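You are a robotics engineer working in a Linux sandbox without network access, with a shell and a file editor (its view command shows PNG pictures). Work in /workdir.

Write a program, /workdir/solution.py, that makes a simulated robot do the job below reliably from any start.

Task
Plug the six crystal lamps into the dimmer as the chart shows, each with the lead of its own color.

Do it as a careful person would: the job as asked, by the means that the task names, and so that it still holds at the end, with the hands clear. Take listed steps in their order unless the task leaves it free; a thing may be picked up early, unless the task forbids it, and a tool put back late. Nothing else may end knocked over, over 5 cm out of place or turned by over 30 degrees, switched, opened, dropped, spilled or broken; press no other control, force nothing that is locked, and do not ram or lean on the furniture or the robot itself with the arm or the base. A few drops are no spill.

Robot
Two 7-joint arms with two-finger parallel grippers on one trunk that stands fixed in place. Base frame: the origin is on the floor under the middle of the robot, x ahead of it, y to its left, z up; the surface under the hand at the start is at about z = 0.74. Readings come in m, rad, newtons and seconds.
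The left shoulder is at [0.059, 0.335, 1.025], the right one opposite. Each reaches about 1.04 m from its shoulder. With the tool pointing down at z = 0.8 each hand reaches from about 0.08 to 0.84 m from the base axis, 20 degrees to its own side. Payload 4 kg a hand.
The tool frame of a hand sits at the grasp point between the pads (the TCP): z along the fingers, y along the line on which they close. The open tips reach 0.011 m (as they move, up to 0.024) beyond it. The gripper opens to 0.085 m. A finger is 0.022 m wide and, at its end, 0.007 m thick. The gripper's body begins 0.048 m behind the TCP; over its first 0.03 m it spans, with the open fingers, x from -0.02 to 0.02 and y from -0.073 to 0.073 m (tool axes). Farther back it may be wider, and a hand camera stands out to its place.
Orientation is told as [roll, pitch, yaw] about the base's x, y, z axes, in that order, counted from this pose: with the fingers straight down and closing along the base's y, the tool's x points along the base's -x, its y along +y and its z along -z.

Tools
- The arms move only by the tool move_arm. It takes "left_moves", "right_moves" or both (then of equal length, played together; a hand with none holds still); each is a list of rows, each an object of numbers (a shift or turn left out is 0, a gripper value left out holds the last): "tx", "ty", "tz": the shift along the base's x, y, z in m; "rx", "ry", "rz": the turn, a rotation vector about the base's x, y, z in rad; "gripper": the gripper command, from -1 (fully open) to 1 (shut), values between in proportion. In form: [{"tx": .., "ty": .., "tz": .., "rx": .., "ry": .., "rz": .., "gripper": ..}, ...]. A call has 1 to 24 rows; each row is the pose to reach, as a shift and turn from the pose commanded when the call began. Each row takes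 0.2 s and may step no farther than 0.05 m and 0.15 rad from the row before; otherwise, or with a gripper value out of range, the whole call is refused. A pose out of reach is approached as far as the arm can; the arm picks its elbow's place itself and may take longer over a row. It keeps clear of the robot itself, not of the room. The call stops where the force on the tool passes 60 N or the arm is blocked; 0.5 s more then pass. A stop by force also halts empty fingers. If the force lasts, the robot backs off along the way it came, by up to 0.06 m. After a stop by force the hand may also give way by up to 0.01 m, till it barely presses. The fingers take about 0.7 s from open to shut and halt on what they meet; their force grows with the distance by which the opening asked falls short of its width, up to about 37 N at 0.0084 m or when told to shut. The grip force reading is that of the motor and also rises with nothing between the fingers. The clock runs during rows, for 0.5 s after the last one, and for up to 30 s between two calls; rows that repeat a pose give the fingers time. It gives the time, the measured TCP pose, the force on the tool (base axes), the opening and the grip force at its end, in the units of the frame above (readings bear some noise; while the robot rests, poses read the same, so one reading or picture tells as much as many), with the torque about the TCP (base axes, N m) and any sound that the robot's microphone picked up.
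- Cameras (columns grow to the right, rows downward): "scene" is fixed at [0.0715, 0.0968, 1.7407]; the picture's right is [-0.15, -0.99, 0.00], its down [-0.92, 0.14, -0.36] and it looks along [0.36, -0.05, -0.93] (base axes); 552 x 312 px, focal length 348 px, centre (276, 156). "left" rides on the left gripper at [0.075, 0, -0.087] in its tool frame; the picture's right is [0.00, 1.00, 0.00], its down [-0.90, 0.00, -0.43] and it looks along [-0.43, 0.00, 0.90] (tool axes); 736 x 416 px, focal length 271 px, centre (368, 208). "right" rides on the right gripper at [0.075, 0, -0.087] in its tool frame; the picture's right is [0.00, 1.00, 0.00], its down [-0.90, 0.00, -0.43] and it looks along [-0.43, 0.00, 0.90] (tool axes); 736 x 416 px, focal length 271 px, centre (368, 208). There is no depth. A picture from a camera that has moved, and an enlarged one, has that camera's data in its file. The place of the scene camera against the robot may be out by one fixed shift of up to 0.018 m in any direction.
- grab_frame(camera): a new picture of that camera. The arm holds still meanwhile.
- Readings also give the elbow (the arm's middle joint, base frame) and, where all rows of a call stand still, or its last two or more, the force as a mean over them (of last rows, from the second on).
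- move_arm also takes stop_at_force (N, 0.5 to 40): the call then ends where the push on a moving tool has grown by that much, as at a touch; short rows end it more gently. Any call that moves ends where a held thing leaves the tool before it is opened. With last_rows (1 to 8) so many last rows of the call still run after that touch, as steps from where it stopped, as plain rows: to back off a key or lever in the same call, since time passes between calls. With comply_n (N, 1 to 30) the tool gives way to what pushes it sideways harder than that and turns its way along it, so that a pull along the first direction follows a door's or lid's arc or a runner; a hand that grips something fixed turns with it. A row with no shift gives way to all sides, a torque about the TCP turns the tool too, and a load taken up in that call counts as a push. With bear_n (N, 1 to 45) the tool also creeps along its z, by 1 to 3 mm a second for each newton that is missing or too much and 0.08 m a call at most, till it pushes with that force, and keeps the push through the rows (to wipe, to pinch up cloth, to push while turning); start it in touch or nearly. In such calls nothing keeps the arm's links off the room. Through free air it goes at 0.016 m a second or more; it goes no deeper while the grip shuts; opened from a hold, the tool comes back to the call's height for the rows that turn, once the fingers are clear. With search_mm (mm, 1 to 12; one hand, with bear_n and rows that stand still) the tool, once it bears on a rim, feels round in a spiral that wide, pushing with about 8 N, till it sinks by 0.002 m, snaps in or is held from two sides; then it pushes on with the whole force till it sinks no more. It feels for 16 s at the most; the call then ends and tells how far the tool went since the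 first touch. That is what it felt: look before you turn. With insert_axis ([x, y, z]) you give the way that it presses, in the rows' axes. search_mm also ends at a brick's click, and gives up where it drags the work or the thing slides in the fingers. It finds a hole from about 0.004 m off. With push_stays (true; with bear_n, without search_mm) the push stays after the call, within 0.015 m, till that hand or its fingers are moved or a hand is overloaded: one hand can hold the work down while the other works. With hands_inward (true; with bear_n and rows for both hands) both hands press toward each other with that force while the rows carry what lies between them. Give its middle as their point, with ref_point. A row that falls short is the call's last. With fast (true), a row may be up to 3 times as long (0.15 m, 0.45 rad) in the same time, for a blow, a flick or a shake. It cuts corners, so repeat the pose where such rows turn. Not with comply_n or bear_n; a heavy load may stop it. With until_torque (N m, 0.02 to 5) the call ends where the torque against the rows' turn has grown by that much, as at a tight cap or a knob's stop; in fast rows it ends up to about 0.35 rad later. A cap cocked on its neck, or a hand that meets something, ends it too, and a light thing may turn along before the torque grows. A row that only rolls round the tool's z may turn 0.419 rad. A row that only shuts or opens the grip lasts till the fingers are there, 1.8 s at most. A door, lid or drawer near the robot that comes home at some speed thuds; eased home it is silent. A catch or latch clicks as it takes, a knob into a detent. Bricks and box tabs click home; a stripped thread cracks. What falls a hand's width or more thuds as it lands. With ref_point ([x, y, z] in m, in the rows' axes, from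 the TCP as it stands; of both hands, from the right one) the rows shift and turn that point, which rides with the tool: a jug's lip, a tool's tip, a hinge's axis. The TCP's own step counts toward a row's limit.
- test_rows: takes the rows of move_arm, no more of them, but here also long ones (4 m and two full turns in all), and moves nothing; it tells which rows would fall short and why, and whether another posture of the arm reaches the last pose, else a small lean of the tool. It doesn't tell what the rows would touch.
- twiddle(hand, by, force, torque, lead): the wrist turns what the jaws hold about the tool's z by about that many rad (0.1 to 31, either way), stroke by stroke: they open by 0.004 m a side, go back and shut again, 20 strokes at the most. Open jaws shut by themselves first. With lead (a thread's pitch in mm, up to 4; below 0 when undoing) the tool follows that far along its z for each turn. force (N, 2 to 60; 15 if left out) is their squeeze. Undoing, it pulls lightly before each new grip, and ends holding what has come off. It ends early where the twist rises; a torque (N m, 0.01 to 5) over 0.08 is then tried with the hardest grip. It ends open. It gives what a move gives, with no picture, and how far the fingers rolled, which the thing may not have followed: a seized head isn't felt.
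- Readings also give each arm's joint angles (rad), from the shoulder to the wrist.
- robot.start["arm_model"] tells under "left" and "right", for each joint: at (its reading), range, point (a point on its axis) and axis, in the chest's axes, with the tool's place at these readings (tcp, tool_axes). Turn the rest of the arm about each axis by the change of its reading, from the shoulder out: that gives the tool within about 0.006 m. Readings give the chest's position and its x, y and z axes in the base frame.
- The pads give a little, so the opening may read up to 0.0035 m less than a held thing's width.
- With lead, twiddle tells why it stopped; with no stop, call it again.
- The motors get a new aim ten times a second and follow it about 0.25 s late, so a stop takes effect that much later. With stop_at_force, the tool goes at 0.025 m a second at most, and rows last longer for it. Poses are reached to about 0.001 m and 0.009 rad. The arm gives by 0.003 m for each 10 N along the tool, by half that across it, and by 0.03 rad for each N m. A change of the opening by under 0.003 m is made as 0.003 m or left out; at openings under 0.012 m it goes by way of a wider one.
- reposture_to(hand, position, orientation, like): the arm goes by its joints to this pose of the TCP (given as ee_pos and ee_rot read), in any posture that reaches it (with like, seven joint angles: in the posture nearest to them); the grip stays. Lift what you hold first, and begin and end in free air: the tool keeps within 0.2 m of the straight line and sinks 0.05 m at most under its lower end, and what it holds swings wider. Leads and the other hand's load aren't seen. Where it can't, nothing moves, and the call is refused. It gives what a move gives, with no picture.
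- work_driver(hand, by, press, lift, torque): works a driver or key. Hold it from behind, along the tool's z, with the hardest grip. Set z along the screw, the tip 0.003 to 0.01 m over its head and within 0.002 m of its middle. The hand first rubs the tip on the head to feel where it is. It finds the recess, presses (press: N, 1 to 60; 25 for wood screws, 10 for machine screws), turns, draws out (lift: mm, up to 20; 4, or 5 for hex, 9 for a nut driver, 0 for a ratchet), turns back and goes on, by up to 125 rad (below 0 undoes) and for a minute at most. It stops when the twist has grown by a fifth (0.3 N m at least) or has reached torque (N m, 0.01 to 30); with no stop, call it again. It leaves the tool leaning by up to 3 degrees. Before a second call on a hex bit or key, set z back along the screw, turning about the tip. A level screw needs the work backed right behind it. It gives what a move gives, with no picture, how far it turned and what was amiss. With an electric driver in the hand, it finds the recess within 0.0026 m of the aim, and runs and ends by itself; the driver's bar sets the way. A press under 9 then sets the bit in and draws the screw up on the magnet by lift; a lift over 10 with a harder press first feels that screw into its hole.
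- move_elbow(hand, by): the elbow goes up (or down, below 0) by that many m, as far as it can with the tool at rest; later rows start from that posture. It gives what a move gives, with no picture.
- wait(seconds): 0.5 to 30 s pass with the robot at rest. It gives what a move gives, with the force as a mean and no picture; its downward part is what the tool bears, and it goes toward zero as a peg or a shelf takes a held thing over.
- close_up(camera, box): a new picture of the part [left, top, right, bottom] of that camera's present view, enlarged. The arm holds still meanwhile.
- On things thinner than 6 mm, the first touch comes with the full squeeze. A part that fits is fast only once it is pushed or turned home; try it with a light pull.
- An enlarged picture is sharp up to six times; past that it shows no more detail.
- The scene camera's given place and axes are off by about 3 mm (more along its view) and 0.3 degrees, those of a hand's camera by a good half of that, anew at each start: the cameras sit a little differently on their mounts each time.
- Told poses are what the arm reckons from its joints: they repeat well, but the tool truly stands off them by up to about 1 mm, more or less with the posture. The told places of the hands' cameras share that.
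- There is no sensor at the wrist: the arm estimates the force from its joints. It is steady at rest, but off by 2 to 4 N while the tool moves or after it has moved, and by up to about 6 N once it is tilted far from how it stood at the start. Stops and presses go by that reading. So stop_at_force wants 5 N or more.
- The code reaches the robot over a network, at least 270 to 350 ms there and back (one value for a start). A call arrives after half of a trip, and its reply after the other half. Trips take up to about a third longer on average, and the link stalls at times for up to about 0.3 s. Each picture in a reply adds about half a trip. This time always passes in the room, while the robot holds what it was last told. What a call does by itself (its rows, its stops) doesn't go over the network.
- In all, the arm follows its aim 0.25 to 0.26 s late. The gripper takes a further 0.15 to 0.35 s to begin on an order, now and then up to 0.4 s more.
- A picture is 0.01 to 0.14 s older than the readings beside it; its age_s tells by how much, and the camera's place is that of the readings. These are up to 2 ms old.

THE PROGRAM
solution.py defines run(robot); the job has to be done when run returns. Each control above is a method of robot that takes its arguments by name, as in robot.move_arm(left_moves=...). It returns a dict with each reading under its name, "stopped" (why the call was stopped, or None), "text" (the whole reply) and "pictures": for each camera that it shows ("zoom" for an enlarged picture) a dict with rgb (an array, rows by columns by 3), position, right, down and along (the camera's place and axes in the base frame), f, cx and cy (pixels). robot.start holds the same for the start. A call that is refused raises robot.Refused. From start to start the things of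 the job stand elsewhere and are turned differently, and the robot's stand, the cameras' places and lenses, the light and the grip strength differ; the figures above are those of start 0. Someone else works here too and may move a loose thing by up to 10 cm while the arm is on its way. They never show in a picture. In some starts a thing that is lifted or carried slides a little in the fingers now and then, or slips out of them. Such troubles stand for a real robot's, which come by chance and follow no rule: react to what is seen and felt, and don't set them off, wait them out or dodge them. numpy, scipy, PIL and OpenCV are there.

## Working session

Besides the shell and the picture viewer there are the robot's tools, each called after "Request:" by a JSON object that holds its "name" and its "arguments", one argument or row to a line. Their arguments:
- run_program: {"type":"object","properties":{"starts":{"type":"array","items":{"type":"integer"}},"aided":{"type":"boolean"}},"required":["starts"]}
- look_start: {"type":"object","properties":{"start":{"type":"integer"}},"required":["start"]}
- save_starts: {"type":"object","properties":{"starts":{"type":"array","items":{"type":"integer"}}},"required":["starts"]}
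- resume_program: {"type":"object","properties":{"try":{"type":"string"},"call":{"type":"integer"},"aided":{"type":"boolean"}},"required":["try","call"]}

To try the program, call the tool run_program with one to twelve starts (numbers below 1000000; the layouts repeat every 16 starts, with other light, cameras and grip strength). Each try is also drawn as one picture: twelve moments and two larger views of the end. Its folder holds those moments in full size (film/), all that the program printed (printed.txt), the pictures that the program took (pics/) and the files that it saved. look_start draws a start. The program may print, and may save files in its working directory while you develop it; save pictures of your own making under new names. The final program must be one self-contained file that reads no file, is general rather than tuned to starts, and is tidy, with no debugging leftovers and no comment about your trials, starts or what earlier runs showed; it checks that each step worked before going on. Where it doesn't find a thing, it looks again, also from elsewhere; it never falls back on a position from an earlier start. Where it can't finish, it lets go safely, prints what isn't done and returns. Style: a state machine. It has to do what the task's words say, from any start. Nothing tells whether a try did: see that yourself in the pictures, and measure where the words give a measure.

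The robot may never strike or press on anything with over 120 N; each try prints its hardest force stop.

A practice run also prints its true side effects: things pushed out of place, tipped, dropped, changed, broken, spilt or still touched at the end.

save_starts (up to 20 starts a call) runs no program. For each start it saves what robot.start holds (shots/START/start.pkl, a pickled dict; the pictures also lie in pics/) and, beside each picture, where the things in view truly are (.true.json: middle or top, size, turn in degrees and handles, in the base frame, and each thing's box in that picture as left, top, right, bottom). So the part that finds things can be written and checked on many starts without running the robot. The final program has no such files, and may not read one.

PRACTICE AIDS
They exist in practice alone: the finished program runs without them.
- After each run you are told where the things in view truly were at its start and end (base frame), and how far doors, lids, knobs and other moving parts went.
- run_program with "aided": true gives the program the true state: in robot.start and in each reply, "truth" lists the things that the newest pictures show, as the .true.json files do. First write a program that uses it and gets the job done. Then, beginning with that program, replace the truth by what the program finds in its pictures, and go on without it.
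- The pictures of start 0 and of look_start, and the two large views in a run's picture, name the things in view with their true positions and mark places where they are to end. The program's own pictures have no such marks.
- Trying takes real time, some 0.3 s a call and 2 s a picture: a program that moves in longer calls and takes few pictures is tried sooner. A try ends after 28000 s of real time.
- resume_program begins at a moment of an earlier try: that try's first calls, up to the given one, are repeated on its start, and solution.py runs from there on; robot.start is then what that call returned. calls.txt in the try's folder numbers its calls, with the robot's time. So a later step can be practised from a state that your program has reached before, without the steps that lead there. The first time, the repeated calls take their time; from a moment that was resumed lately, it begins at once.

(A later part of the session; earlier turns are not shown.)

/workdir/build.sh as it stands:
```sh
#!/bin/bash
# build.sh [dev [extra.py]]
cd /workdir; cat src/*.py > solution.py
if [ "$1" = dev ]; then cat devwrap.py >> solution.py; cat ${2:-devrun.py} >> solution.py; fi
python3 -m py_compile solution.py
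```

```bash
cd /workdir && cat src/a_base.py src/e_arm.py; cat exp.py; ls runs | tail -5
```

```text
"""Plug six crystal lamps into a dimmer as the chart shows, each with the lead of its own colour."""
import functools
import itertools
from collections import Counter, namedtuple

import cv2
import numpy as np
from scipy.ndimage import map_coordinates
from scipy.optimize import least_squares, linear_sum_assignment
from scipy.spatial.transform import Rotation

HANDS = ("left", "right")
SIDE = {"left": 1.0, "right": -1.0}
X, Y, Z = np.eye(3)
# An arm's errors are the shift and the turn of its camera on the mount, and an offset for each of its joints.
NO_ERRORS = np.zeros(13)

TABLE_Z = 0.74
SOCKET_Z = TABLE_Z + 0.030
RING_RADIUS = 0.010

COLOURS = ("purple", "yellow", "green", "pink", "blue", "white")
PALETTE = np.array([[0.47, 0.35, 0.75], [1.0, 0.85, 0.2], [0.3, 0.65, 0.44],
                    [1.0, 0.59, 0.76], [0.24, 0.38, 0.8], [1.0, 1.0, 1.0]])


def orientation(pitch=0.0, yaw=0.0, roll=0.0):
    """The tool's axes as columns. With a pitch below zero the fingers point forward."""
    return Rotation.from_euler("xyz", [roll, pitch, yaw]).as_matrix() @ np.diag([-1.0, 1.0, -1.0])


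def heading(yaw):
    return np.array([np.cos(yaw), np.sin(yaw), 0.0])


def wrap(angle):
    return (angle + np.pi) % (2 * np.pi) - np.pi


def true_pose(position, axes, twists, errors):
    """A pose that an arm reckons, corrected by the errors of its joint readings."""
    spin, drift = (errors[6:] @ twists).reshape(2, 3)
    return position + np.cross(spin, position) + drift, Rotation.from_rotvec(spin).as_matrix() @ axes


class View:
    """A picture with its camera's pose, corrected by the errors of that arm."""

    def __init__(self, picture, errors=NO_ERRORS):
        self.rgb = picture["rgb"]
        told = np.column_stack([picture["right"], picture["down"], picture["along"]])
        position, axes = true_pose(np.asarray(picture["position"]), told, picture["twists"], errors)
        self.origin = position + axes @ errors[:3]
        self.axes = axes @ Rotation.from_rotvec(errors[3:6]).as_matrix()
        self.f = picture["f"]
        self.centre = np.array([picture["cx"], picture["cy"]]) - 0.5

    def project(self, points):
        local = (np.asarray(points) - self.origin) @ self.axes
        return self.centre + self.f * local[..., :2] / np.maximum(local[..., 2:], 1e-3)

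    def rays(self):
        """The unit direction of every pixel."""
        rows, columns = np.indices(self.rgb.shape[:2])
        local = np.dstack([columns - self.centre[0], rows - self.centre[1], np.full(rows.shape, self.f)])
        rays = local @ self.axes.T
        return rays / np.linalg.norm(rays, axis=2, keepdims=True)

    def rectify(self, corner, across, down, size):
        """The picture laid on a plane, and where it is valid. One pixel steps by across or down."""
        columns, rows = np.meshgrid(np.arange(size[0]), np.arange(size[1]))
        uv = self.project(corner + columns[..., None] * across + rows[..., None] * down).astype(np.float32)
        valid = ((uv >= 0) & (uv <= np.array(self.rgb.shape[1::-1]) - 1)).all(axis=-1)
        image = cv2.remap(self.rgb, uv[..., 0], uv[..., 1], cv2.INTER_LINEAR)
        return image.astype(np.float32), valid

    def shows(self, points):
        uv = self.project(points)
        return ((uv >= 0) & (uv <= np.array(self.rgb.shape[1::-1]) - 1)).all(axis=-1)

    def clear_of_fingers(self, points):
        """Which points lie in that part of the picture which the fingers never cover."""
        return self.shows(points) & (self.project(points)[..., 1] - self.centre[1] < 0.07 * self.f)


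# What the fingers' opening may read with a plug, and with a cord, between them.
PLUG_GAPS, CORD_GAPS = (0.011, 0.0145), (0.0005, 0.02)


class Trouble(Exception):
    """A move did not get where it was meant to."""


class Arm:
    """One arm with its gripper and its camera."""

    # Postures to keep near: the left elbow is tucked in, for it would otherwise swing out into the room.
    POSTURE = {"left": [0.9, 0.5, 0.7, 2.2, 1.8, -0.3, 0.9], "right": [-0.6, 0.6, -1.1, 1.4, 0.4, 1.6, 2.6]}
    # How far each joint may go past zero from there, and a free place and pitch at which to take that posture.
    LEEWAY = np.array([2.0, 0.0, 0.5, 0.0, 0.3, 0.3, 2.2])
    POSTURE_POSE = {"left": ([0.42, 0.2, 0.92], -0.45), "right": ([0.42, -0.3, 1.06], 0.1)}
    YAW_RANGE = {"left": (-2.2, 2.2), "right": (-2.2, 1.3)}

    def __init__(self, robot, hand, sounds):
        self.robot, self.hand, self.side, self.sounds = robot, hand, SIDE[hand], sounds
        self.reply = robot.start
        self.errors = NO_ERRORS
        self.posture_is_sound = False

    def call(self, control, **arguments):
        """Works a control, and notes where a plug is heard to snap in or to pop out."""
        try:
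            reply = getattr(self.robot, control)(**arguments)
        except self.robot.Refused as refusal:
            raise Trouble(str(refusal)) from refusal
        self.sounds.extend(sound for sound in ("pop", "snap") if sound in str(reply.get("heard")))
        return reply

    def read(self, name):
        return np.array(self.reply[f"{self.hand}_{name}"])

    def twists(self):
        """For each joint, how a turn of it moves the hand: the spin, and the drift of the base's origin."""
        model = self.robot.start["arm_model"][self.hand]
        turn, shift = np.transpose(self.reply["chest axes"]), np.array(self.reply["chest position"])
        twists = []
        for axis, point, angle in zip(model["axis"], model["point"], self.read("joint angles") - model["at"]):
            axis, point = turn @ axis, turn @ point + shift
            twists.append(np.append(axis, np.cross(point, axis)))
            step = Rotation.from_rotvec(angle * axis).as_matrix()
            turn, shift = step @ turn, step @ (shift - point) + point
        return np.array(twists)

    @property
    def holds_plug(self):
        return self.gap > PLUG_GAPS[0]

    def pose(self):
        roll, pitch, yaw = self.read("ee_rot")
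        return true_pose(self.read("ee_pos"), orientation(pitch, yaw, roll), self.twists(), self.errors)

    @property
    def position(self):
        return self.pose()[0]

    @property
    def axes(self):
        return self.pose()[1]

    @property
    def gap(self):
        return float(self.read("finger_gap"))

    def reaches(self, position, axes):
        """Whether the wrist keeps far enough from the shoulder at that pose."""
        return np.linalg.norm(position - 0.31 * axes[:, 2] - [0.059, 0.335 * self.side, 1.025]) > 0.255

    def yaw_for(self, yaw):
        """The hand's yaw for a thing with that heading. It is the reverse one where the wrist doesn't turn so far."""
        low, high = self.YAW_RANGE[self.hand]
        return yaw if low <= yaw <= high else wrap(yaw + np.pi)

    def rows(self, rows, **options):
        self.reply = self.call("move_arm", **{f"{self.hand}_moves": rows}, **options)

    def glide(self, position, axes=None, grip=None, step=0.045, **options):
        """Goes straight to a pose, and tells whether it got there."""
        axes = self.axes if axes is None else axes
        shift, turn = position - self.position, Rotation.from_matrix(axes @ self.axes.T).as_rotvec()
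        count = min(int(max(np.linalg.norm(shift) / step, np.linalg.norm(turn) / 0.14)) + 1, 24)
        rows = [dict(zip(("tx", "ty", "tz", "rx", "ry", "rz"), (np.append(shift, turn) * (i + 1) / count).tolist()))
                for i in range(count)]
        if grip is not None:
            rows[0]["gripper"] = grip
        self.rows(rows, **options)
        return not self.reply["stopped"] and self.is_at(position, axes, 0.005)

    def is_at(self, position, axes, tolerance):
        turn = Rotation.from_matrix(axes @ self.axes.T).magnitude()
        return np.linalg.norm(position - self.position) < tolerance and turn < 12 * tolerance

    def move(self, position, axes=None, grip=None, tolerance=0.005, **options):
        """Goes to a pose in free air."""
        axes = self.axes if axes is None else axes
        for _ in range(3):
            self.glide(position, axes, grip, **options)
            if self.reply["stopped"]:
                raise Trouble(f"the {self.hand} arm was stopped")
            if self.is_at(position, axes, tolerance):
                return
        if not self.is_at(position, axes, 0.005):
            self.posture_is_sound = False
            raise Trouble(f"the {self.hand} arm can't reach {np.round(position, 2)}")

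    def rise(self, height):
        """Lifts the empty hand. Where a cord clings to the fingers, the hand yields to its pull till it drops off."""
        for _ in range(5):
            self.glide(np.append(self.position[:2], height), stop_at_force=8)
            if not self.reply["stopped"]:
                return
            pull = self.read("ft_force")
            self.glide(self.position + 0.03 * pull / (np.linalg.norm(pull) + 0.1), stop_at_force=10)
        raise Trouble("a cord clings to the fingers")

    def grip(self, value):
        self.rows([{"gripper": value}])

    def mend_posture(self):
        """Takes the arm's posture anew where that is unknown, has been left, or has let a move fall short."""
        strayed = (self.read("joint angles") * np.sign(self.POSTURE[self.hand]) < -self.LEEWAY).any()
        if strayed or self.read("elbow")[1] > 0.44 or not self.posture_is_sound:
            position, pitch = self.POSTURE_POSE[self.hand]
            self.glide(np.array(position), orientation(pitch))
            self.reply = self.call("reposture_to", hand=self.hand, position=position, orientation=[0.0, pitch, 0.0],
                                   like=self.POSTURE[self.hand])
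            self.posture_is_sound = True

    def picture(self, box=None):
        """What the hand's camera sees, or that part of it enlarged."""
        if box is None:
            picture = self.call("grab_frame", camera=self.hand)["pictures"][self.hand]
        else:
            picture = self.call("close_up", camera=self.hand, box=[int(edge) for edge in box])["pictures"]["zoom"]
        return dict(picture, twists=self.twists())
def run(robot):
    import base64; st=_pk.loads(base64.b64decode("gASVIwUAAAAAAAB9lCiMAUaUjBZudW1weS5fY29yZS5tdWx0aWFycmF5lIwGc2NhbGFylJOUjAVudW1weZSMBWR0eXBllJOUjAJmOJSJiIeUUpQoSwOMATyUTk5OSv////9K/////0sAdJRiQwgRxPNZaIXhP5SGlFKUjANtaWSUaARoCkMIQDJVMCqpg7+UhpRSlIwHc29ja2V0c5R9lCiMBnB1cnBsZZSMBGxhbXCUhpRoAowMX3JlY29uc3RydWN0lJOUaAWMB25kYXJyYXmUk5RLAIWUQwFilIeUUpQoSwFLA4WUaAeMAmY4lImIh5RSlChLA2gLTk5OSv////9K/////0sAdJRiiUMYxFRiao+E4T9kSXjzOr3WP7ktFjHso+g/lHSUYmgWjARwb3J0lIaUaBpoHEsAhZRoHoeUUpQoSwFLA4WUaCSJQxgI2fJNN4XhP5t6mOKihbI/uS0WMeyj6D+UdJRijAZ5ZWxsb3eUaBeGlGgaaBxLAIWUaB6HlFKUKEsBSwOFlGgkiUMYtI0M1sqE4T9usM/pe1TQP7ktFjHso+g/lHSUYmgwaCiGlGgaaBxLAIWUaB6HlFKUKEsBSwOFlGgkiUMYNxN3HXKF4T9A463d6mebv7ktFjHso+g/lHSUYowFZ3JlZW6UaBeGlGgaaBxLAIWUaB6HlFKUKEsBSwOFlGgkiUMYIYTkRwaF4T9aq+yIJNbDP7ktFjHso+g/lHSUYmg/aCiGlGgaaBxLAIWUaB6HlFKUKEsBSwOFlGgkiUMYaRWevYWF4T8Z/UzkPaOuv7ktFjHso+g/lHSUYowEcGlua5RoF4aUaBpoHEsAhZRoHoeUUpQoSwFLA4WUaCSJQxi0NrlmyoXhP2fZTrOUeMa/uS0WMeyj6D+UdJRiaE5oKIaUaBpoHEsAhZRoHoeUUpQoSwFLA4WUaCSJQxjca6vpSoXhP0nxyjPQH6Q/uS0WMeyj6D+UdJRijARibHVllGgXhpRoGmgcSwCFlGgeh5RSlChLAUsDhZRoJIlDGEa2F+cFhuE/JL3PFEWn0b+5LRYx7KPoP5R0lGJoXWgohpRoGmgcSwCFlGgeh5RSlChLAUsDhZRoJIlDGBYI+IFeheE/KI2R8XO6eT+5LRYx7KPoP5R0lGKMBXdoaXRllGgXhpRoGmgcSwCFlGgeh5RSlChLAUsDhZRoJIlDGOANFnNBhuE/QxJAyoAT2L+5LRYx7KPoP5R0lGJobGgohpRoGmgcSwCFlGgeh5RSlChLAUsDhZRoJIlDGMRZh1mZheE/b3MHvW7Ht7+5LRYx7KPoP5R0lGJ1jAZtb3VudHOUfZQojARsZWZ0lGgaaBxLAIWUaB6HlFKUKEsBSw2FlGgkiUNo/M06GVIjO783tuytI8BUP1s8EKAOImK/Z49eTexkE7/75bMLGFpgP518WMoZZza/rGpnA5jcI78DYBIpsx5UP9F9oZd4D0E/g9GY/fH5RL/fWg6EeYlSP0OV8H5fRza/tqUXbZnmUb+UdJRijAVyaWdodJRoGmgcSwCFlGgeh5RSlChLAUsNhZRoJIlDaETZ59OeTjM/weu7hTd7SD8XbZuza3pxPxe1GHfM1Gg/5GR/HZ8+Nz8gtgiK4kg3P5UmsnJAlW2/5Lhvo08FVD+pZE3z5etOv8Bm/03ghES/tZUWWMDkXz/YlRoXcBAlP/mECocbpBQ/lHSUYnWMBGRvbmWUj5QoaHRoGGhWaDFoR2hlaG1oT2gpaDhoQGhekHUu"))
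    robot=_Log(robot); job=Job(robot); trace=[]; _traced(robot,job,trace)
    job.face_x,job.middle_y,job.sockets,job.done=st['F'],st['mid'],st['sockets'],st['done']
    for h,a in job.arms.items(): a.errors=st['mounts'][h]; a.posture_is_sound=True; a.rows([{}])
    look=job.look; n=[0]
    def limited():
        n[0]+=1
        return look() if n[0]<=1 else None
    job.look=limited; job.find_row=limited
    try: job.run()
    except Exception: print(_tb.format_exc())
    finally:
        robot.save(); _pk.dump(trace,open('trace.pkl','wb'))
028_start138
028_start139
029_start139
030_start139
031_start139
```

Request:
{"name": "resume_program", "arguments": {
  "try": "031_start139",
  "call": 389,
  "aided": true
}}

```text
start 139: the program ran to its end; ended at 1140 s after 110 calls; force stops 0; side effects: none; picture: runs/032_start139/film.png
truly, at the start (base frame, m): yellow lead middle [0.262, 0.215, 0.742]; yellow plug middle [0.378, 0.241, 0.746], turned -94.0 degrees; yellow plug middle [0.371, 0.174, 0.746], turned -97.0 degrees; purple lead middle [0.345, 0.186, 0.743]; purple plug middle [0.458, 0.222, 0.746], turned -89.0 degrees; purple plug middle [0.458, 0.154, 0.746], turned -89.0 degrees; pink lead middle [0.346, 0.083, 0.743]; pink plug middle [0.464, 0.076, 0.746], turned -110.0 degrees; pink plug middle [0.441, 0.012, 0.746], turned -110.0 degrees; green lead middle [0.333, -0.069, 0.743]; green plug middle [0.439, -0.122, 0.746], turned -100.0 degrees; green plug middle [0.45, -0.055, 0.746], turned -100.0 degrees; white lead middle [0.269, -0.097, 0.743]; white plug middle [0.375, -0.148, 0.746], turned -99.0 degrees; white plug middle [0.386, -0.081, 0.746], turned -99.0 degrees; blue lead middle [0.383, -0.387, 0.743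]
truly, at the end (base frame, m): yellow lead middle [0.449, 0.115, 0.754]; yellow plug middle [0.533, 0.255, 0.77], turned -89.0 degrees; yellow plug middle [0.534, -0.026, 0.77], turned -90.0 degrees; purple lead middle [0.45, 0.213, 0.752]; purple plug middle [0.533, 0.355, 0.769], turned -89.0 degrees; purple plug middle [0.533, 0.073, 0.77], turned -90.0 degrees; pink lead middle [0.492, -0.074, 0.76]; pink plug middle [0.534, 0.04, 0.77], turned 90.0 degrees; pink plug middle [0.534, -0.175, 0.77], turned -90.0 degrees; green lead middle [0.44, 0.03, 0.752]; green plug middle [0.533, -0.06, 0.769], turned -89.0 degrees; green plug middle [0.533, 0.155, 0.77], turned -89.0 degrees; white lead middle [0.451, -0.233, 0.754]; white plug middle [0.534, -0.375, 0.77], turned -90.0 degrees; white plug middle [0.533, -0.092, 0.77], turned -92.0 degrees; blue lead middle [0.48, -0.134, 0.765]
```

```bash
cd /workdir && python3 tr.py -v 032_ | tail -60; ls runs | tail -3
```

```text
== runs/032_start139 calls 110 t 1140 done 12 F 0.5475 mid -0.010
check@2 pul:0.07,0 pup:0.23,0 yel:0.16,0 yep:0.13,0 grl:0.12,0 grp:0.21,0 pil:0.19,0 pip:0.17,0 bll:0.08,0 blp:0.07,0 whl:0.11,0 whp:0.21,0 firm: -0.5 -0.0 0.1 -0.0 -0.1 0.2 -0.5 -0.7 -0.6 -0.5 0.2 -0.1
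030_start139
031_start139
032_start139
```

View /workdir/runs/032_start139/film.png

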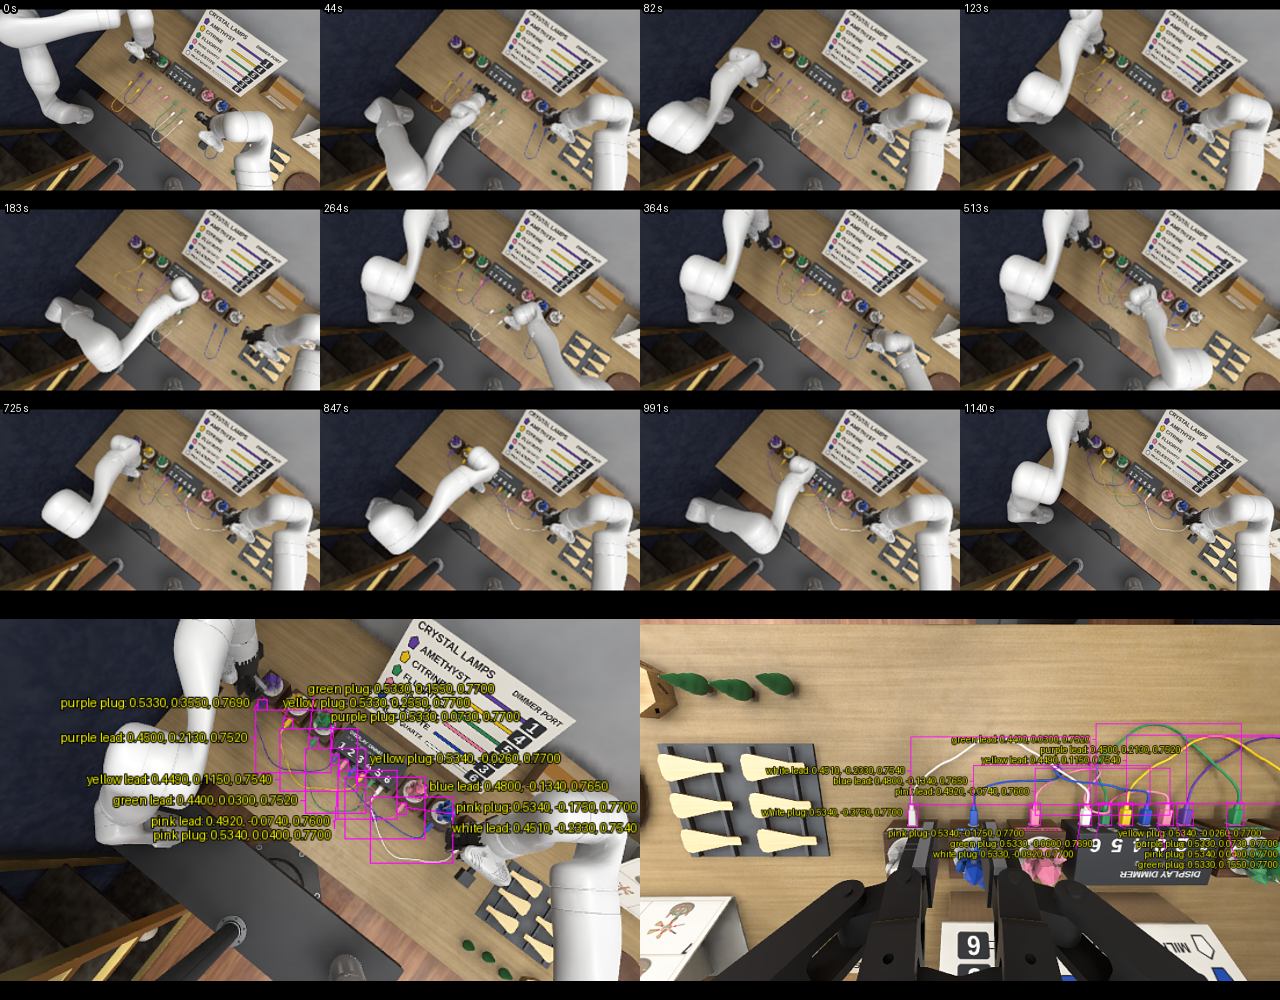

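```bash
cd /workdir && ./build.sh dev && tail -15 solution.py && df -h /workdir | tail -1
```

```text
                nxt=f(); return nxt
            except Trouble as e:
                err=str(e); raise
            finally:
                trace.append(dict(state=name,n0=n0,n1=robot.n,err=err,end=job.end,plug=job.plug and tuple(job.plug),hand=job.arm and job.arm.hand,grip=job.grip and tuple(job.grip),
                  hold=job.hold,done=set(job.done),fits=getattr(job,'fits',None),attempts=Counter(job.attempts),F=job.face_x,mid=job.middle_y,sockets=job.sockets,mounts={h:a.errors for h,a in job.arms.items()}))
        return g
    for name in _STATES:
        if hasattr(job,name): setattr(job,name,wrap_state(name,getattr(job,name)))
def run(robot):
    robot=_Log(robot); job=Job(robot); trace=[]; _traced(robot,job,trace)
    try: job.run()
    except Exception: open('crash.txt','w').write(_tb.format_exc()); print('CRASH')
    finally:
        robot.save(); _pk.dump(trace,open('trace.pkl','wb'))
/dev/vda        252G  3.8G   78G   5% /
```

Request:
{"name": "run_program", "arguments": {
  "starts": [140,141,142,143,145,146,147,148,150,151],
  "aided": true
}}

```text
start 140: the program ran to its end; ended at 903 s after 413 calls; force stops 0; side effects: none; picture: runs/033_start140/film.png
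truly, at the start (base frame, m): yellow lead middle [0.302, 0.16, 0.744]; yellow plug middle [0.378, 0.251, 0.747], turned -57.0 degrees; yellow plug middle [0.416, 0.193, 0.747], turned -56.0 degrees; purple lead middle [0.387, 0.195, 0.743]; purple plug middle [0.497, 0.237, 0.746], turned -86.0 degrees; purple plug middle [0.502, 0.169, 0.746], turned -86.0 degrees; pink lead middle [0.324, 0.038, 0.743]; pink plug middle [0.437, 0.069, 0.746], turned -92.0 degrees; pink plug middle [0.435, 0.001, 0.746], turned -92.0 degrees; green lead middle [0.384, -0.078, 0.743]; green plug middle [0.487, -0.136, 0.746], turned -103.0 degrees; green plug middle [0.502, -0.07, 0.746], turned -103.0 degrees; white lead middle [0.36, -0.264, 0.743]; white plug middle [0.478, -0.264, 0.746], turned -73.0 degrees; white plug middle [0.459, -0.198, 0.746], turned -73.0 degrees; blue lead middle [0.337, -0.37, 0.743]
truly, at the end (base frame, m): yellow lead middle [0.449, 0.113, 0.754]; yellow plug middle [0.533, 0.255, 0.77], turned -90.0 degrees; yellow plug middle [0.534, -0.026, 0.769], turned -90.0 degrees; purple lead middle [0.45, 0.214, 0.752]; purple plug middle [0.534, 0.073, 0.77], turned -90.0 degrees; pink lead middle [0.434, -0.068, 0.751]; pink plug middle [0.533, 0.04, 0.769], turned -90.0 degrees; pink plug middle [0.534, -0.175, 0.77], turned -90.0 degrees; green lead middle [0.434, 0.046, 0.753]; green plug middle [0.534, -0.059, 0.77], turned -90.0 degrees; green plug middle [0.534, 0.155, 0.77], turned -90.0 degrees; white lead middle [0.45, -0.234, 0.754]; white plug middle [0.534, -0.375, 0.77], turned -90.0 degrees; white plug middle [0.534, -0.093, 0.77], turned -89.0 degrees; blue lead middle [0.448, -0.135, 0.756]; blue plug middle [0.534, -0.275, 0.769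], turned -90.0 degrees

start 141: the program ran to its end; ended at 967 s after 433 calls; force stops 0; side effects: none; picture: runs/033_start141/film.png
truly, at the start (base frame, m): yellow lead middle [0.249, 0.3, 0.74]; yellow plug middle [0.365, 0.319, 0.746], turned -97.0 degrees; yellow plug middle [0.356, 0.252, 0.746], turned -97.0 degrees; purple lead middle [0.249, 0.089, 0.74]; purple plug middle [0.36, 0.129, 0.746], turned -87.0 degrees; purple plug middle [0.364, 0.061, 0.747], turned -87.0 degrees; pink lead middle [0.364, 0.067, 0.743]; pink plug middle [0.45, 0.117, 0.746], turned -57.0 degrees; pink plug middle [0.487, 0.06, 0.746], turned -57.0 degrees; green lead middle [0.341, -0.093, 0.743]; green plug middle [0.451, -0.134, 0.746], turned -93.0 degrees; green plug middle [0.456, -0.066, 0.746], turned -93.0 degrees; white lead middle [0.311, -0.192, 0.743]; white plug middle [0.422, -0.232, 0.746], turned -93.0 degrees; white plug middle [0.426, -0.164, 0.746], turned -93.0 degrees; blue lead middle [0.321, -0.376, 0.743]
truly, at the end (base frame, m): yellow lead middle [0.45, 0.114, 0.753]; yellow plug middle [0.534, 0.255, 0.77], turned -90.0 degrees; yellow plug middle [0.534, -0.026, 0.77], turned -90.0 degrees; purple lead middle [0.45, 0.214, 0.753]; purple plug middle [0.534, 0.073, 0.77], turned -90.0 degrees; pink lead middle [0.446, -0.052, 0.755]; pink plug middle [0.533, 0.04, 0.769], turned -90.0 degrees; pink plug middle [0.533, -0.175, 0.769], turned -89.0 degrees; green lead middle [0.454, 0.011, 0.756]; green plug middle [0.534, -0.059, 0.77], turned -90.0 degrees; green plug middle [0.534, 0.155, 0.77], turned -89.0 degrees; white lead middle [0.464, -0.211, 0.761]; white plug middle [0.534, -0.375, 0.769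], turned -90.0 degrees; white plug middle [0.534, -0.092, 0.77], turned -90.0 degrees; blue lead middle [0.453, -0.141, 0.757]; blue plug middle [0.534, -0.275, 0.77], turned -90.0 degrees

start 142: the program ran to its end; ended at 965 s after 436 calls; force stops 0; side effects: none; picture: runs/033_start142/film.png
truly, at the start (base frame, m): yellow lead middle [0.304, 0.195, 0.743]; yellow plug middle [0.412, 0.249, 0.746], turned -82.0 degrees; yellow plug middle [0.418, 0.182, 0.746], turned -85.0 degrees; purple lead middle [0.336, 0.19, 0.745]; purple plug middle [0.449, 0.219, 0.746], turned -92.0 degrees; purple plug middle [0.448, 0.15, 0.746], turned -93.0 degrees; pink lead middle [0.345, 0.077, 0.743]; pink plug middle [0.461, 0.097, 0.746], turned -97.0 degrees; pink plug middle [0.453, 0.03, 0.746], turned -97.0 degrees; green lead middle [0.328, -0.057, 0.743]; green plug middle [0.441, -0.091, 0.746], turned -90.0 degrees; green plug middle [0.441, -0.023, 0.746], turned -90.0 degrees; white lead middle [0.282, -0.137, 0.742]; white plug middle [0.372, -0.214, 0.746], turned -114.0 degrees; white plug middle [0.399, -0.151, 0.746], turned -114.0 degrees; blue lead middle [0.384, -0.432, 0.743]
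truly, at the end (base frame, m): yellow lead middle [0.449, 0.115, 0.755]; yellow plug middle [0.534, 0.255, 0.77], turned -90.0 degrees; yellow plug middle [0.534, -0.026, 0.77], turned -91.0 degrees; purple lead middle [0.449, 0.214, 0.753]; purple plug middle [0.533, 0.355, 0.769], turned -89.0 degrees; purple plug middle [0.533, 0.073, 0.769], turned -90.0 degrees; pink lead middle [0.441, -0.045, 0.754]; pink plug middle [0.534, 0.04, 0.77], turned -90.0 degrees; pink plug middle [0.534, -0.175, 0.77], turned -90.0 degrees; green lead middle [0.443, 0.025, 0.754]; green plug middle [0.534, -0.059, 0.77], turned -91.0 degrees; green plug middle [0.534, 0.155, 0.77], turned -90.0 degrees; white lead middle [0.45, -0.232, 0.753]; white plug middle [0.534, -0.375, 0.77], turned -91.0 degrees; white plug middle [0.534, -0.092, 0.77], turned -91.0 degrees; blue lead middle [0.448, -0.134, 0.756]

start 143: the program ran to its end; ended at 936 s after 416 calls; force stops 0; side effects: none; picture: runs/033_start143/film.png
truly, at the start (base frame, m): yellow lead middle [0.257, 0.243, 0.741]; yellow plug middle [0.344, 0.323, 0.746], turned -64.0 degrees; yellow plug middle [0.374, 0.261, 0.746], turned -65.0 degrees; purple lead middle [0.362, 0.205, 0.745]; purple plug middle [0.48, 0.225, 0.746], turned -87.0 degrees; purple plug middle [0.469, 0.163, 0.746], turned -99.0 degrees; pink lead middle [0.368, 0.094, 0.743]; pink plug middle [0.486, 0.098, 0.746], turned -103.0 degrees; pink plug middle [0.468, 0.033, 0.746], turned -106.0 degrees; green lead middle [0.346, -0.062, 0.743]; green plug middle [0.445, -0.126, 0.746], turned -106.0 degrees; green plug middle [0.464, -0.061, 0.746], turned -106.0 degrees; white lead middle [0.342, -0.218,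 0.743]; white plug middle [0.457, -0.245, 0.746], turned -87.0 degrees; white plug middle [0.453, -0.177, 0.746], turned -87.0 degrees; blue lead middle [0.379, -0.353, 0.743]
truly, at the end (base frame, m): yellow lead middle [0.448, 0.114, 0.758]; yellow plug middle [0.534, 0.255, 0.77], turned -89.0 degrees; yellow plug middle [0.534, -0.026, 0.77], turned -90.0 degrees; purple lead middle [0.451, 0.202, 0.754]; purple plug middle [0.534, 0.073, 0.77], turned -90.0 degrees; pink lead middle [0.444, -0.044, 0.755]; pink plug middle [0.534, 0.04, 0.77], turned -90.0 degrees; pink plug middle [0.534, -0.175, 0.77], turned -90.0 degrees; green lead middle [0.439, 0.028, 0.754]; green plug middle [0.534, -0.059, 0.769], turned -90.0 degrees; green plug middle [0.533, 0.155, 0.77], turned -89.0 degrees; white lead middle [0.45, -0.231, 0.753]; white plug middle [0.534, -0.375, 0.77], turned -90.0 degrees; white plug middle [0.534, -0.092, 0.77], turned -90.0 degrees; blue lead middle [0.479, -0.134, 0.765]; blue plug middle [0.534, -0.275, 0.77], turned -90.0 degrees

start 145: the program ran to its end; ended at 997 s after 433 calls; force stops 0; side effects: none; picture: runs/033_start145/film.png
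truly, at the start (base frame, m): yellow lead middle [0.332, 0.317, 0.743]; yellow plug middle [0.45, 0.308, 0.746], turned -111.0 degrees; yellow plug middle [0.425, 0.244, 0.746], turned -111.0 degrees; purple lead middle [0.286, 0.19, 0.743]; purple plug middle [0.403, 0.178, 0.746], turned -112.0 degrees; purple plug middle [0.377, 0.115, 0.746], turned -112.0 degrees; pink lead middle [0.265, -0.059, 0.744]; pink plug middle [0.383, -0.057, 0.746], turned -105.0 degrees; pink plug middle [0.363, -0.127, 0.747], turned -107.0 degrees; green lead middle [0.333, -0.134, 0.743]; green plug middle [0.446, -0.18, 0.746], turned -96.0 degrees; green plug middle [0.443, -0.111, 0.746], turned -104.0 degrees; white lead middle [0.295, -0.285, 0.743]; white plug middle [0.409, -0.315, 0.746], turned -88.0 degrees; white plug middle [0.407, -0.247, 0.746], turned -88.0 degrees; blue lead middle [0.302, -0.442, 0.743]
truly, at the end (base frame, m): yellow lead middle [0.4, 0.063, 0.754]; yellow plug middle [0.484, 0.205, 0.77], turned -90.0 degrees; yellow plug middle [0.484, -0.076, 0.77], turned -91.0 degrees; purple lead middle [0.4, 0.163, 0.753]; purple plug middle [0.484, 0.305, 0.77], turned -90.0 degrees; purple plug middle [0.484, 0.023, 0.77], turned -91.0 degrees; pink lead middle [0.392, -0.097, 0.754]; pink plug middle [0.484, -0.01, 0.77], turned -90.0 degrees; pink plug middle [0.484, -0.224, 0.77], turned -92.0 degrees; green lead middle [0.394, -0.03, 0.755]; green plug middle [0.483, -0.109, 0.77], turned -90.0 degrees; green plug middle [0.484, 0.105, 0.77], turned -89.0 degrees; white lead middle [0.4, -0.283, 0.754]; white plug middle [0.484, -0.425, 0.77], turned -91.0 degrees; white plug middle [0.484, -0.142, 0.77], turned -90.0 degrees; blue lead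 middle [0.399, -0.183, 0.758]

start 146: the program ran to its end; ended at 995 s after 460 calls; force stops 0; side effects: none; picture: runs/033_start146/film.png
truly, at the start (base frame, m): yellow lead middle [0.357, 0.316, 0.743]; yellow plug middle [0.468, 0.276, 0.746], turned -126.0 degrees; yellow plug middle [0.428, 0.221, 0.746], turned -126.0 degrees; purple lead middle [0.363, 0.054, 0.744]; purple plug middle [0.445, 0.139, 0.746], turned -61.0 degrees; purple plug middle [0.478, 0.079, 0.746], turned -61.0 degrees; pink lead middle [0.331, -0.016, 0.743]; pink plug middle [0.437, 0.035, 0.746], turned -82.0 degrees; pink plug middle [0.448, -0.032, 0.746], turned -81.0 degrees; green lead middle [0.327, -0.151, 0.743]; green plug middle [0.445, -0.148, 0.746], turned -72.0 degrees; green plug middle [0.424, -0.084, 0.746], turned -72.0 degrees; white lead middle [0.315, -0.218, 0.744]; white plug middle [0.428, -0.252, 0.746], turned -92.0 degrees; white plug middle [0.429, -0.185, 0.746], turned -89.0 degrees; blue lead middle [0.293, -0.377, 0.743]
truly, at the end (base frame, m): yellow lead middle [0.449, 0.065, 0.754]; yellow plug middle [0.534, 0.205, 0.77], turned -90.0 degrees; yellow plug middle [0.534, -0.076, 0.77], turned -91.0 degrees; purple lead middle [0.467, 0.142, 0.758]; purple plug middle [0.533, 0.305, 0.77], turned -89.0 degrees; purple plug middle [0.534, 0.023, 0.77], turned -90.0 degrees; pink lead middle [0.445, -0.093, 0.754]; pink plug middle [0.533, -0.01, 0.769], turned -91.0 degrees; pink plug middle [0.534, -0.225, 0.77], turned -90.0 degrees; green lead middle [0.434, -0.005, 0.754]; green plug middle [0.533, -0.109, 0.77], turned -90.0 degrees; green plug middle [0.534, 0.105, 0.77], turned -90.0 degrees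; white lead middle [0.45, -0.283, 0.753]; white plug middle [0.534, -0.425, 0.77], turned -90.0 degrees; white plug middle [0.534, -0.142, 0.77], turned -90.0 degrees; blue lead middle [0.448, -0.183, 0.756]

start 147: the program ran to its end; ended at 970 s after 433 calls; force stops 0; side effects: none; picture: runs/033_start147/film.png
truly, at the start (base frame, m): yellow lead middle [0.292, 0.396, 0.743]; yellow plug middle [0.41, 0.4, 0.746], turned -105.0 degrees; yellow plug middle [0.393, 0.334, 0.746], turned -105.0 degrees; purple lead middle [0.262, 0.262, 0.743]; purple plug middle [0.378, 0.284, 0.746], turned -96.0 degrees; purple plug middle [0.371, 0.216, 0.746], turned -96.0 degrees; pink lead middle [0.333, 0.175, 0.743]; pink plug middle [0.451, 0.179, 0.746], turned -105.0 degrees; pink plug middle [0.433, 0.113, 0.746], turned -105.0 degrees; green lead middle [0.288, -0.042, 0.743]; green plug middle [0.4, -0.078, 0.746], turned -91.0 degrees; green plug middle [0.401, -0.01, 0.746], turned -91.0 degrees; white lead middle [0.301, -0.119, 0.743]; white plug middle [0.401, -0.168, 0.746], turned -103.0 degrees; white plug middle [0.422, -0.112, 0.746], turned -91.0 degrees; blue lead middle [0.313, -0.225, 0.743]
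truly, at the end (base frame, m): yellow lead middle [0.398, 0.164, 0.757]; yellow plug middle [0.484, 0.305, 0.77], turned -90.0 degrees; yellow plug middle [0.484, 0.024, 0.769], turned -90.0 degrees; purple lead middle [0.399, 0.263, 0.754]; purple plug middle [0.484, 0.123, 0.77], turned -91.0 degrees; pink lead middle [0.384, -0.014, 0.753]; pink plug middle [0.484, 0.09, 0.77], turned -90.0 degrees; pink plug middle [0.484, -0.125, 0.77], turned -90.0 degrees; green lead middle [0.384, 0.096, 0.751]; green plug middle [0.484, -0.009, 0.77], turned -90.0 degrees; green plug middle [0.484, 0.205, 0.77], turned -90.0 degrees; white lead middle [0.399, -0.185, 0.753]; white plug middle [0.484, -0.325, 0.77], turned -90.0 degrees; white plug middle [0.484, -0.043, 0.77], turned -89.0 degrees; blue lead middle [0.399, -0.086, 0.754]; blue plug middle [0.484, -0.225, 0.769], turned -90.0 degrees

start 148: the program ran to its end; ended at 1080 s after 485 calls; force stops 0; side effects: none; picture: runs/033_start148/film.png
truly, at the start (base frame, m): yellow lead middle [0.285, 0.327, 0.743]; yellow plug middle [0.403, 0.335, 0.746], turned -103.0 degrees; yellow plug middle [0.388, 0.269, 0.746], turned -103.0 degrees; purple lead middle [0.374, 0.209, 0.743]; purple plug middle [0.48, 0.26, 0.746], turned -81.0 degrees; purple plug middle [0.491, 0.193, 0.746], turned -81.0 degrees; pink lead middle [0.39, -0.002, 0.743]; pink plug middle [0.468, 0.087, 0.746], turned -58.0 degrees; pink plug middle [0.504, 0.029, 0.746], turned -58.0 degrees; green lead middle [0.365, -0.13, 0.743]; green plug middle [0.481, -0.113, 0.746], turned -65.0 degrees; green plug middle [0.453, -0.051, 0.746], turned -65.0 degrees; white lead middle [0.361, -0.187, 0.744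]; white plug middle [0.476, -0.219, 0.746], turned -87.0 degrees; white plug middle [0.473, -0.151, 0.747], turned -89.0 degrees; blue lead middle [0.333, -0.329, 0.743]
truly, at the end (base frame, m): yellow lead middle [0.449, 0.115, 0.755]; yellow plug middle [0.533, 0.255, 0.77], turned -90.0 degrees; yellow plug middle [0.533, -0.026, 0.77], turned -92.0 degrees; purple lead middle [0.45, 0.214, 0.753]; purple plug middle [0.534, 0.073, 0.77], turned -91.0 degrees; pink lead middle [0.443, -0.053, 0.752]; pink plug middle [0.533, 0.04, 0.77], turned -90.0 degrees; pink plug middle [0.534, -0.175, 0.77], turned -90.0 degrees; green lead middle [0.449, 0.016, 0.753]; green plug middle [0.534, -0.059, 0.77], turned -90.0 degrees; green plug middle [0.534, 0.155, 0.77], turned -90.0 degrees; white lead middle [0.454, -0.224, 0.754]; white plug middle [0.534, -0.375, 0.77], turned -89.0 degrees; white plug middle [0.534, -0.092, 0.77], turned -90.0 degrees; blue lead middle [0.459, -0.155, 0.758]; blue plug middle [0.534, -0.275, 0.77], turned -90.0 degrees

start 150: the program ran to its end; ended at 1053 s after 466 calls; force stops 0; side effects: none; picture: runs/033_start150/film.png
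truly, at the start (base frame, m): yellow lead middle [0.356, 0.232, 0.743]; yellow plug middle [0.431, 0.323, 0.746], turned -56.0 degrees; yellow plug middle [0.469, 0.266, 0.746], turned -58.0 degrees; purple lead middle [0.348, 0.161, 0.745]; purple plug middle [0.456, 0.21, 0.746], turned -82.0 degrees; purple plug middle [0.463, 0.142, 0.747], turned -80.0 degrees; pink lead middle [0.388, 0.081, 0.744]; pink plug middle [0.504, 0.062, 0.746], turned -117.0 degrees; pink plug middle [0.474, 0.001, 0.746], turned -117.0 degrees; green lead middle [0.382, -0.123, 0.743]; green plug middle [0.489, -0.173, 0.746], turned -98.0 degrees; green plug middle [0.499, -0.106, 0.746], turned -98.0 degrees; white lead middle [0.265, -0.119, 0.742]; white plug middle [0.357, -0.192, 0.746], turned -111.0 degrees; white plug middle [0.382, -0.128, 0.747], turned -111.0 degrees; blue lead middle [0.334, -0.442, 0.743]
truly, at the end (base frame, m): yellow lead middle [0.449, 0.064, 0.756]; yellow plug middle [0.534, 0.205, 0.77], turned -90.0 degrees; yellow plug middle [0.534, -0.076, 0.77], turned -90.0 degrees; purple lead middle [0.464, 0.146, 0.752]; purple plug middle [0.534, 0.305, 0.77], turned -90.0 degrees; purple plug middle [0.534, 0.023, 0.77], turned -90.0 degrees; pink lead middle [0.449, -0.089, 0.752]; pink plug middle [0.533, -0.01, 0.77], turned -92.0 degrees; pink plug middle [0.534, -0.225, 0.77], turned -90.0 degrees; green lead middle [0.435, -0.009, 0.752]; green plug middle [0.533, -0.109, 0.769], turned -91.0 degrees; green plug middle [0.533, 0.105, 0.77], turned -90.0 degrees; white lead middle [0.449, -0.284, 0.754]; white plug middle [0.534, -0.425, 0.77], turned -90.0 degrees; white plug middle [0.534, -0.142, 0.77], turned -90.0 degrees; blue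 lead middle [0.449, -0.184, 0.753]

start 151: the program ran to its end; ended at 1148 s after 512 calls; force stops 0; side effects: none; picture: runs/033_start151/film.png
truly, at the start (base frame, m): yellow lead middle [0.296, 0.265, 0.743]; yellow plug middle [0.395, 0.33, 0.746], turned -74.0 degrees; yellow plug middle [0.414, 0.265, 0.746], turned -74.0 degrees; purple lead middle [0.278, 0.142, 0.743]; purple plug middle [0.387, 0.185, 0.746], turned -84.0 degrees; purple plug middle [0.393, 0.119, 0.746], turned -89.0 degrees; pink lead middle [0.343, 0.118, 0.743]; pink plug middle [0.46, 0.123, 0.746], turned -104.0 degrees; pink plug middle [0.443, 0.057, 0.746], turned -103.0 degrees; green lead middle [0.349, -0.028, 0.743]; green plug middle [0.458, -0.073, 0.746], turned -96.0 degrees; green plug middle [0.465, -0.005, 0.746], turned -96.0 degrees; white lead middle [0.294, -0.212, 0.743]; white plug middle [0.411, -0.226, 0.746], turned -80.0 degrees; white plug middle [0.399, -0.159, 0.746], turned -80.0 degrees; blue lead middle [0.373, -0.314, 0.743]
truly, at the end (base frame, m): yellow lead middle [0.449, 0.115, 0.756]; yellow plug middle [0.533, 0.255, 0.77], turned -91.0 degrees; yellow plug middle [0.534, -0.026, 0.77], turned -91.0 degrees; purple lead middle [0.45, 0.214, 0.752]; purple plug middle [0.533, 0.073, 0.769], turned -90.0 degrees; pink lead middle [0.435, -0.06, 0.752]; pink plug middle [0.533, 0.04, 0.769], turned -90.0 degrees; pink plug middle [0.534, -0.175, 0.77], turned -90.0 degrees; green lead middle [0.434, 0.044, 0.753]; green plug middle [0.534, -0.059, 0.77], turned -90.0 degrees; green plug middle [0.534, 0.155, 0.77], turned -91.0 degrees; white lead middle [0.45, -0.231, 0.753]; white plug middle [0.534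, -0.375, 0.77], turned -91.0 degrees; white plug middle [0.534, -0.092, 0.77], turned -90.0 degrees; blue lead middle [0.482, -0.131, 0.767]; blue plug middle [0.534, -0.275, 0.77], turned -91.0 degrees
```

```bash
cd /workdir && rm -rf src_033 && cp -r src src_033 && python3 tr.py 033_ | cut -c1-900; cat runs/033_*/printed.txt
```

```text
== runs/033_start140 calls 413 t 903 done 12 F 0.5464 mid -0.013
check@305  firm: 0.9 0.8 0.8 1.1 0.8 0.9 0.5 0.8 1.1 0.7 1.0 0.8
== runs/033_start141 calls 433 t 966 done 12 F 0.5469 mid -0.009
110 purple-p L (-0.140,0.005) y-0.2 m0.07 ap1 y-0.2 m0.06 TOW@118
check@325  firm: 0.1 0.5 0.4 0.5 0.2 0.3 0.3 0.3 0.5 0.1 0.2 0.5
== runs/033_start142 calls 436 t 965 done 12 F 0.5472 mid -0.010
170 purple-p L (-0.095,0.153) y-0.7 m0.07 ap1 y-0.7 m0.06 g@178 13.3 insert@185 [-5.5 -0.6 2. ] [-4.1 -0.6 2.1] [-4.2 -0.7 2.1] seat@195 [-3.2 -1.2 -2. ] [ 2.1 -1.3 -3.8]S
291 yellow-p L (-0.126,0.180) y-0.1 m0.18 ap1 y-0.1 m0.14 TOW@299
check@328  firm: -0.5 0.5 0.1 0.2 0.3 0.1 -0.7 -0.2 -0.3 -0.1 -0.3 -0.3
== runs/033_start143 calls 416 t 935 done 12 F 0.5469 mid -0.010
check@308  firm: -0.5 -0.3 -0.2 0.1 -0.1 0.8 0.2 0.2 0.3 0.5 0.6 0.7
== runs/033_start145 calls 432 t 997 done 12 F 0.4973 mid -0.060
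 find_row:8 measure_row:14 ERR[measure_row@22: it found no way there; nothing moved] RECOVER@22
check@324  firm: 0.2 0.4 -0.0 -0.2 -0.5 -0.1 -0.3 -0.5 -0.4 -0.4 -0.5 -0.5
== runs/033_start146 calls 460 t 994 done 12 F 0.5471 mid -0.060
218 yellow-l L (-0.088,0.212) y1.2 m0.12 ap1 y1.2 m0.06 TOW@226
276 green-l L (-0.121,-0.080) y0.1 m0.13 ap1 y0.0 m0.06 TOW@285
292 blue-l R (-0.139,-0.332) y-1.4 m0.08 ap1 y-1.4 m0.05 TOW@301
check@352  firm: 0.3 0.7 0.5 0.3 -0.2 -0.1 -0.3 -0.2 -0.2 -0.1 -0.1 0.3
== runs/033_start147 calls 433 t 970 done 12 F 0.4960 mid 0.040
201 pink-p L (-0.035,0.172) y0.9 m0.08 ap1 y1.0 m0.06 TOW@210
check@325  firm: 1.4 1.1 0.9 1.0 1.1 1.2 1.4 0.9 1.3 1.5 1.1 1.4
== runs/033_start148 calls 484 t 1080 done 12 F 0.5475 mid -0.011
 find_row:1 ERR[find_row@1: it found no way there; nothing moved] RECOVER@1
174 pink-p L (-0.077,0.085) y0.5 m0.08 ap1 y0.5 m0.10 TOW@182
189 white-l R (-0.069,-0.222) y-0.2 m0.08 ap1 y-0.2 m0.06 g@197 12.8 ERR[carry@203: the right arm was stopped] RECOVER@203
207 pink-p L (-0.078,0.075) y0.7 m0.06 ap1 y0.7 m0.06 g@215 12.8 insert@222 [-11.1  0.6  1.4] [-10.7 -0.3  1.6] [-11.  1.1 -0.9] [-10.6  1.5 -0.5] [-11.1  0.5  2.7] [-10.5 -0.1  3.3] LAY_DOWN@245
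check@376  firm: -0.8 -1.0 -0.3 -0.2 -0.2 -0.8 -0.4 -0.5 -0.1 -0.2 -0.3 -0.2
== runs/033_start150 calls 466 t 1053 done 12 F 0.5477 mid -0.059
111 white-p R (-0.122,-0.087) y-0.2 m0.08 ap1 y-0.2 m0.08 TOW@119
189 purple-p L (-0.055,-0.008) y0.7 m0.07 ap2 y0.6 m0.11 TOW@199
318 white-p R (-0.146,-0.088) y1.1 m0.09 ap1 y1.2 m0.12 g@326 STOP TOW@330
check@358  firm: -0.6 -0.6 -0.3 -0.6 -0.8 -0.7 -0.5 -0.2 -0.2 -0.4 -1.1 -0.2
== runs/033_start151 calls 512 t 1148 done 12 F 0.5475 mid -0.011
142 green-l L (-0.072,-0.006) y-0.1 m0.09 ap1 y-0.1 m0.06 TOW@150
155 green-l L (-0.072,-0.004) y-0.1 m0.10 ap1 y-0.1 m0.05 TOW@163
167 green-l L (-0.072,-0.005) y-0.1 m0.10 ap1 y-0.1 m0.06 g@175 19.1 TOW@180
205 green-l L (-0.072,-0.007) y-0.1 m0.09 ap1 y-0.1 m0.06 g@213 STOP TOW@217
221 green-l L (-0.069,-0.007) y-0.0 m0.10 ap1 y-0.0 m0.06 g@229 18.7 TOW@234
241 purple-p L (-0.097,-0.002) y-0.0 m0.10 ap1 y-0.1 m0.07 TOW@249
check@404  firm: -0.2 0.2 -0.1 -0.0 -0.5 -0.2 0.1 0.1 0.2 0.3 0.4 0.2
```

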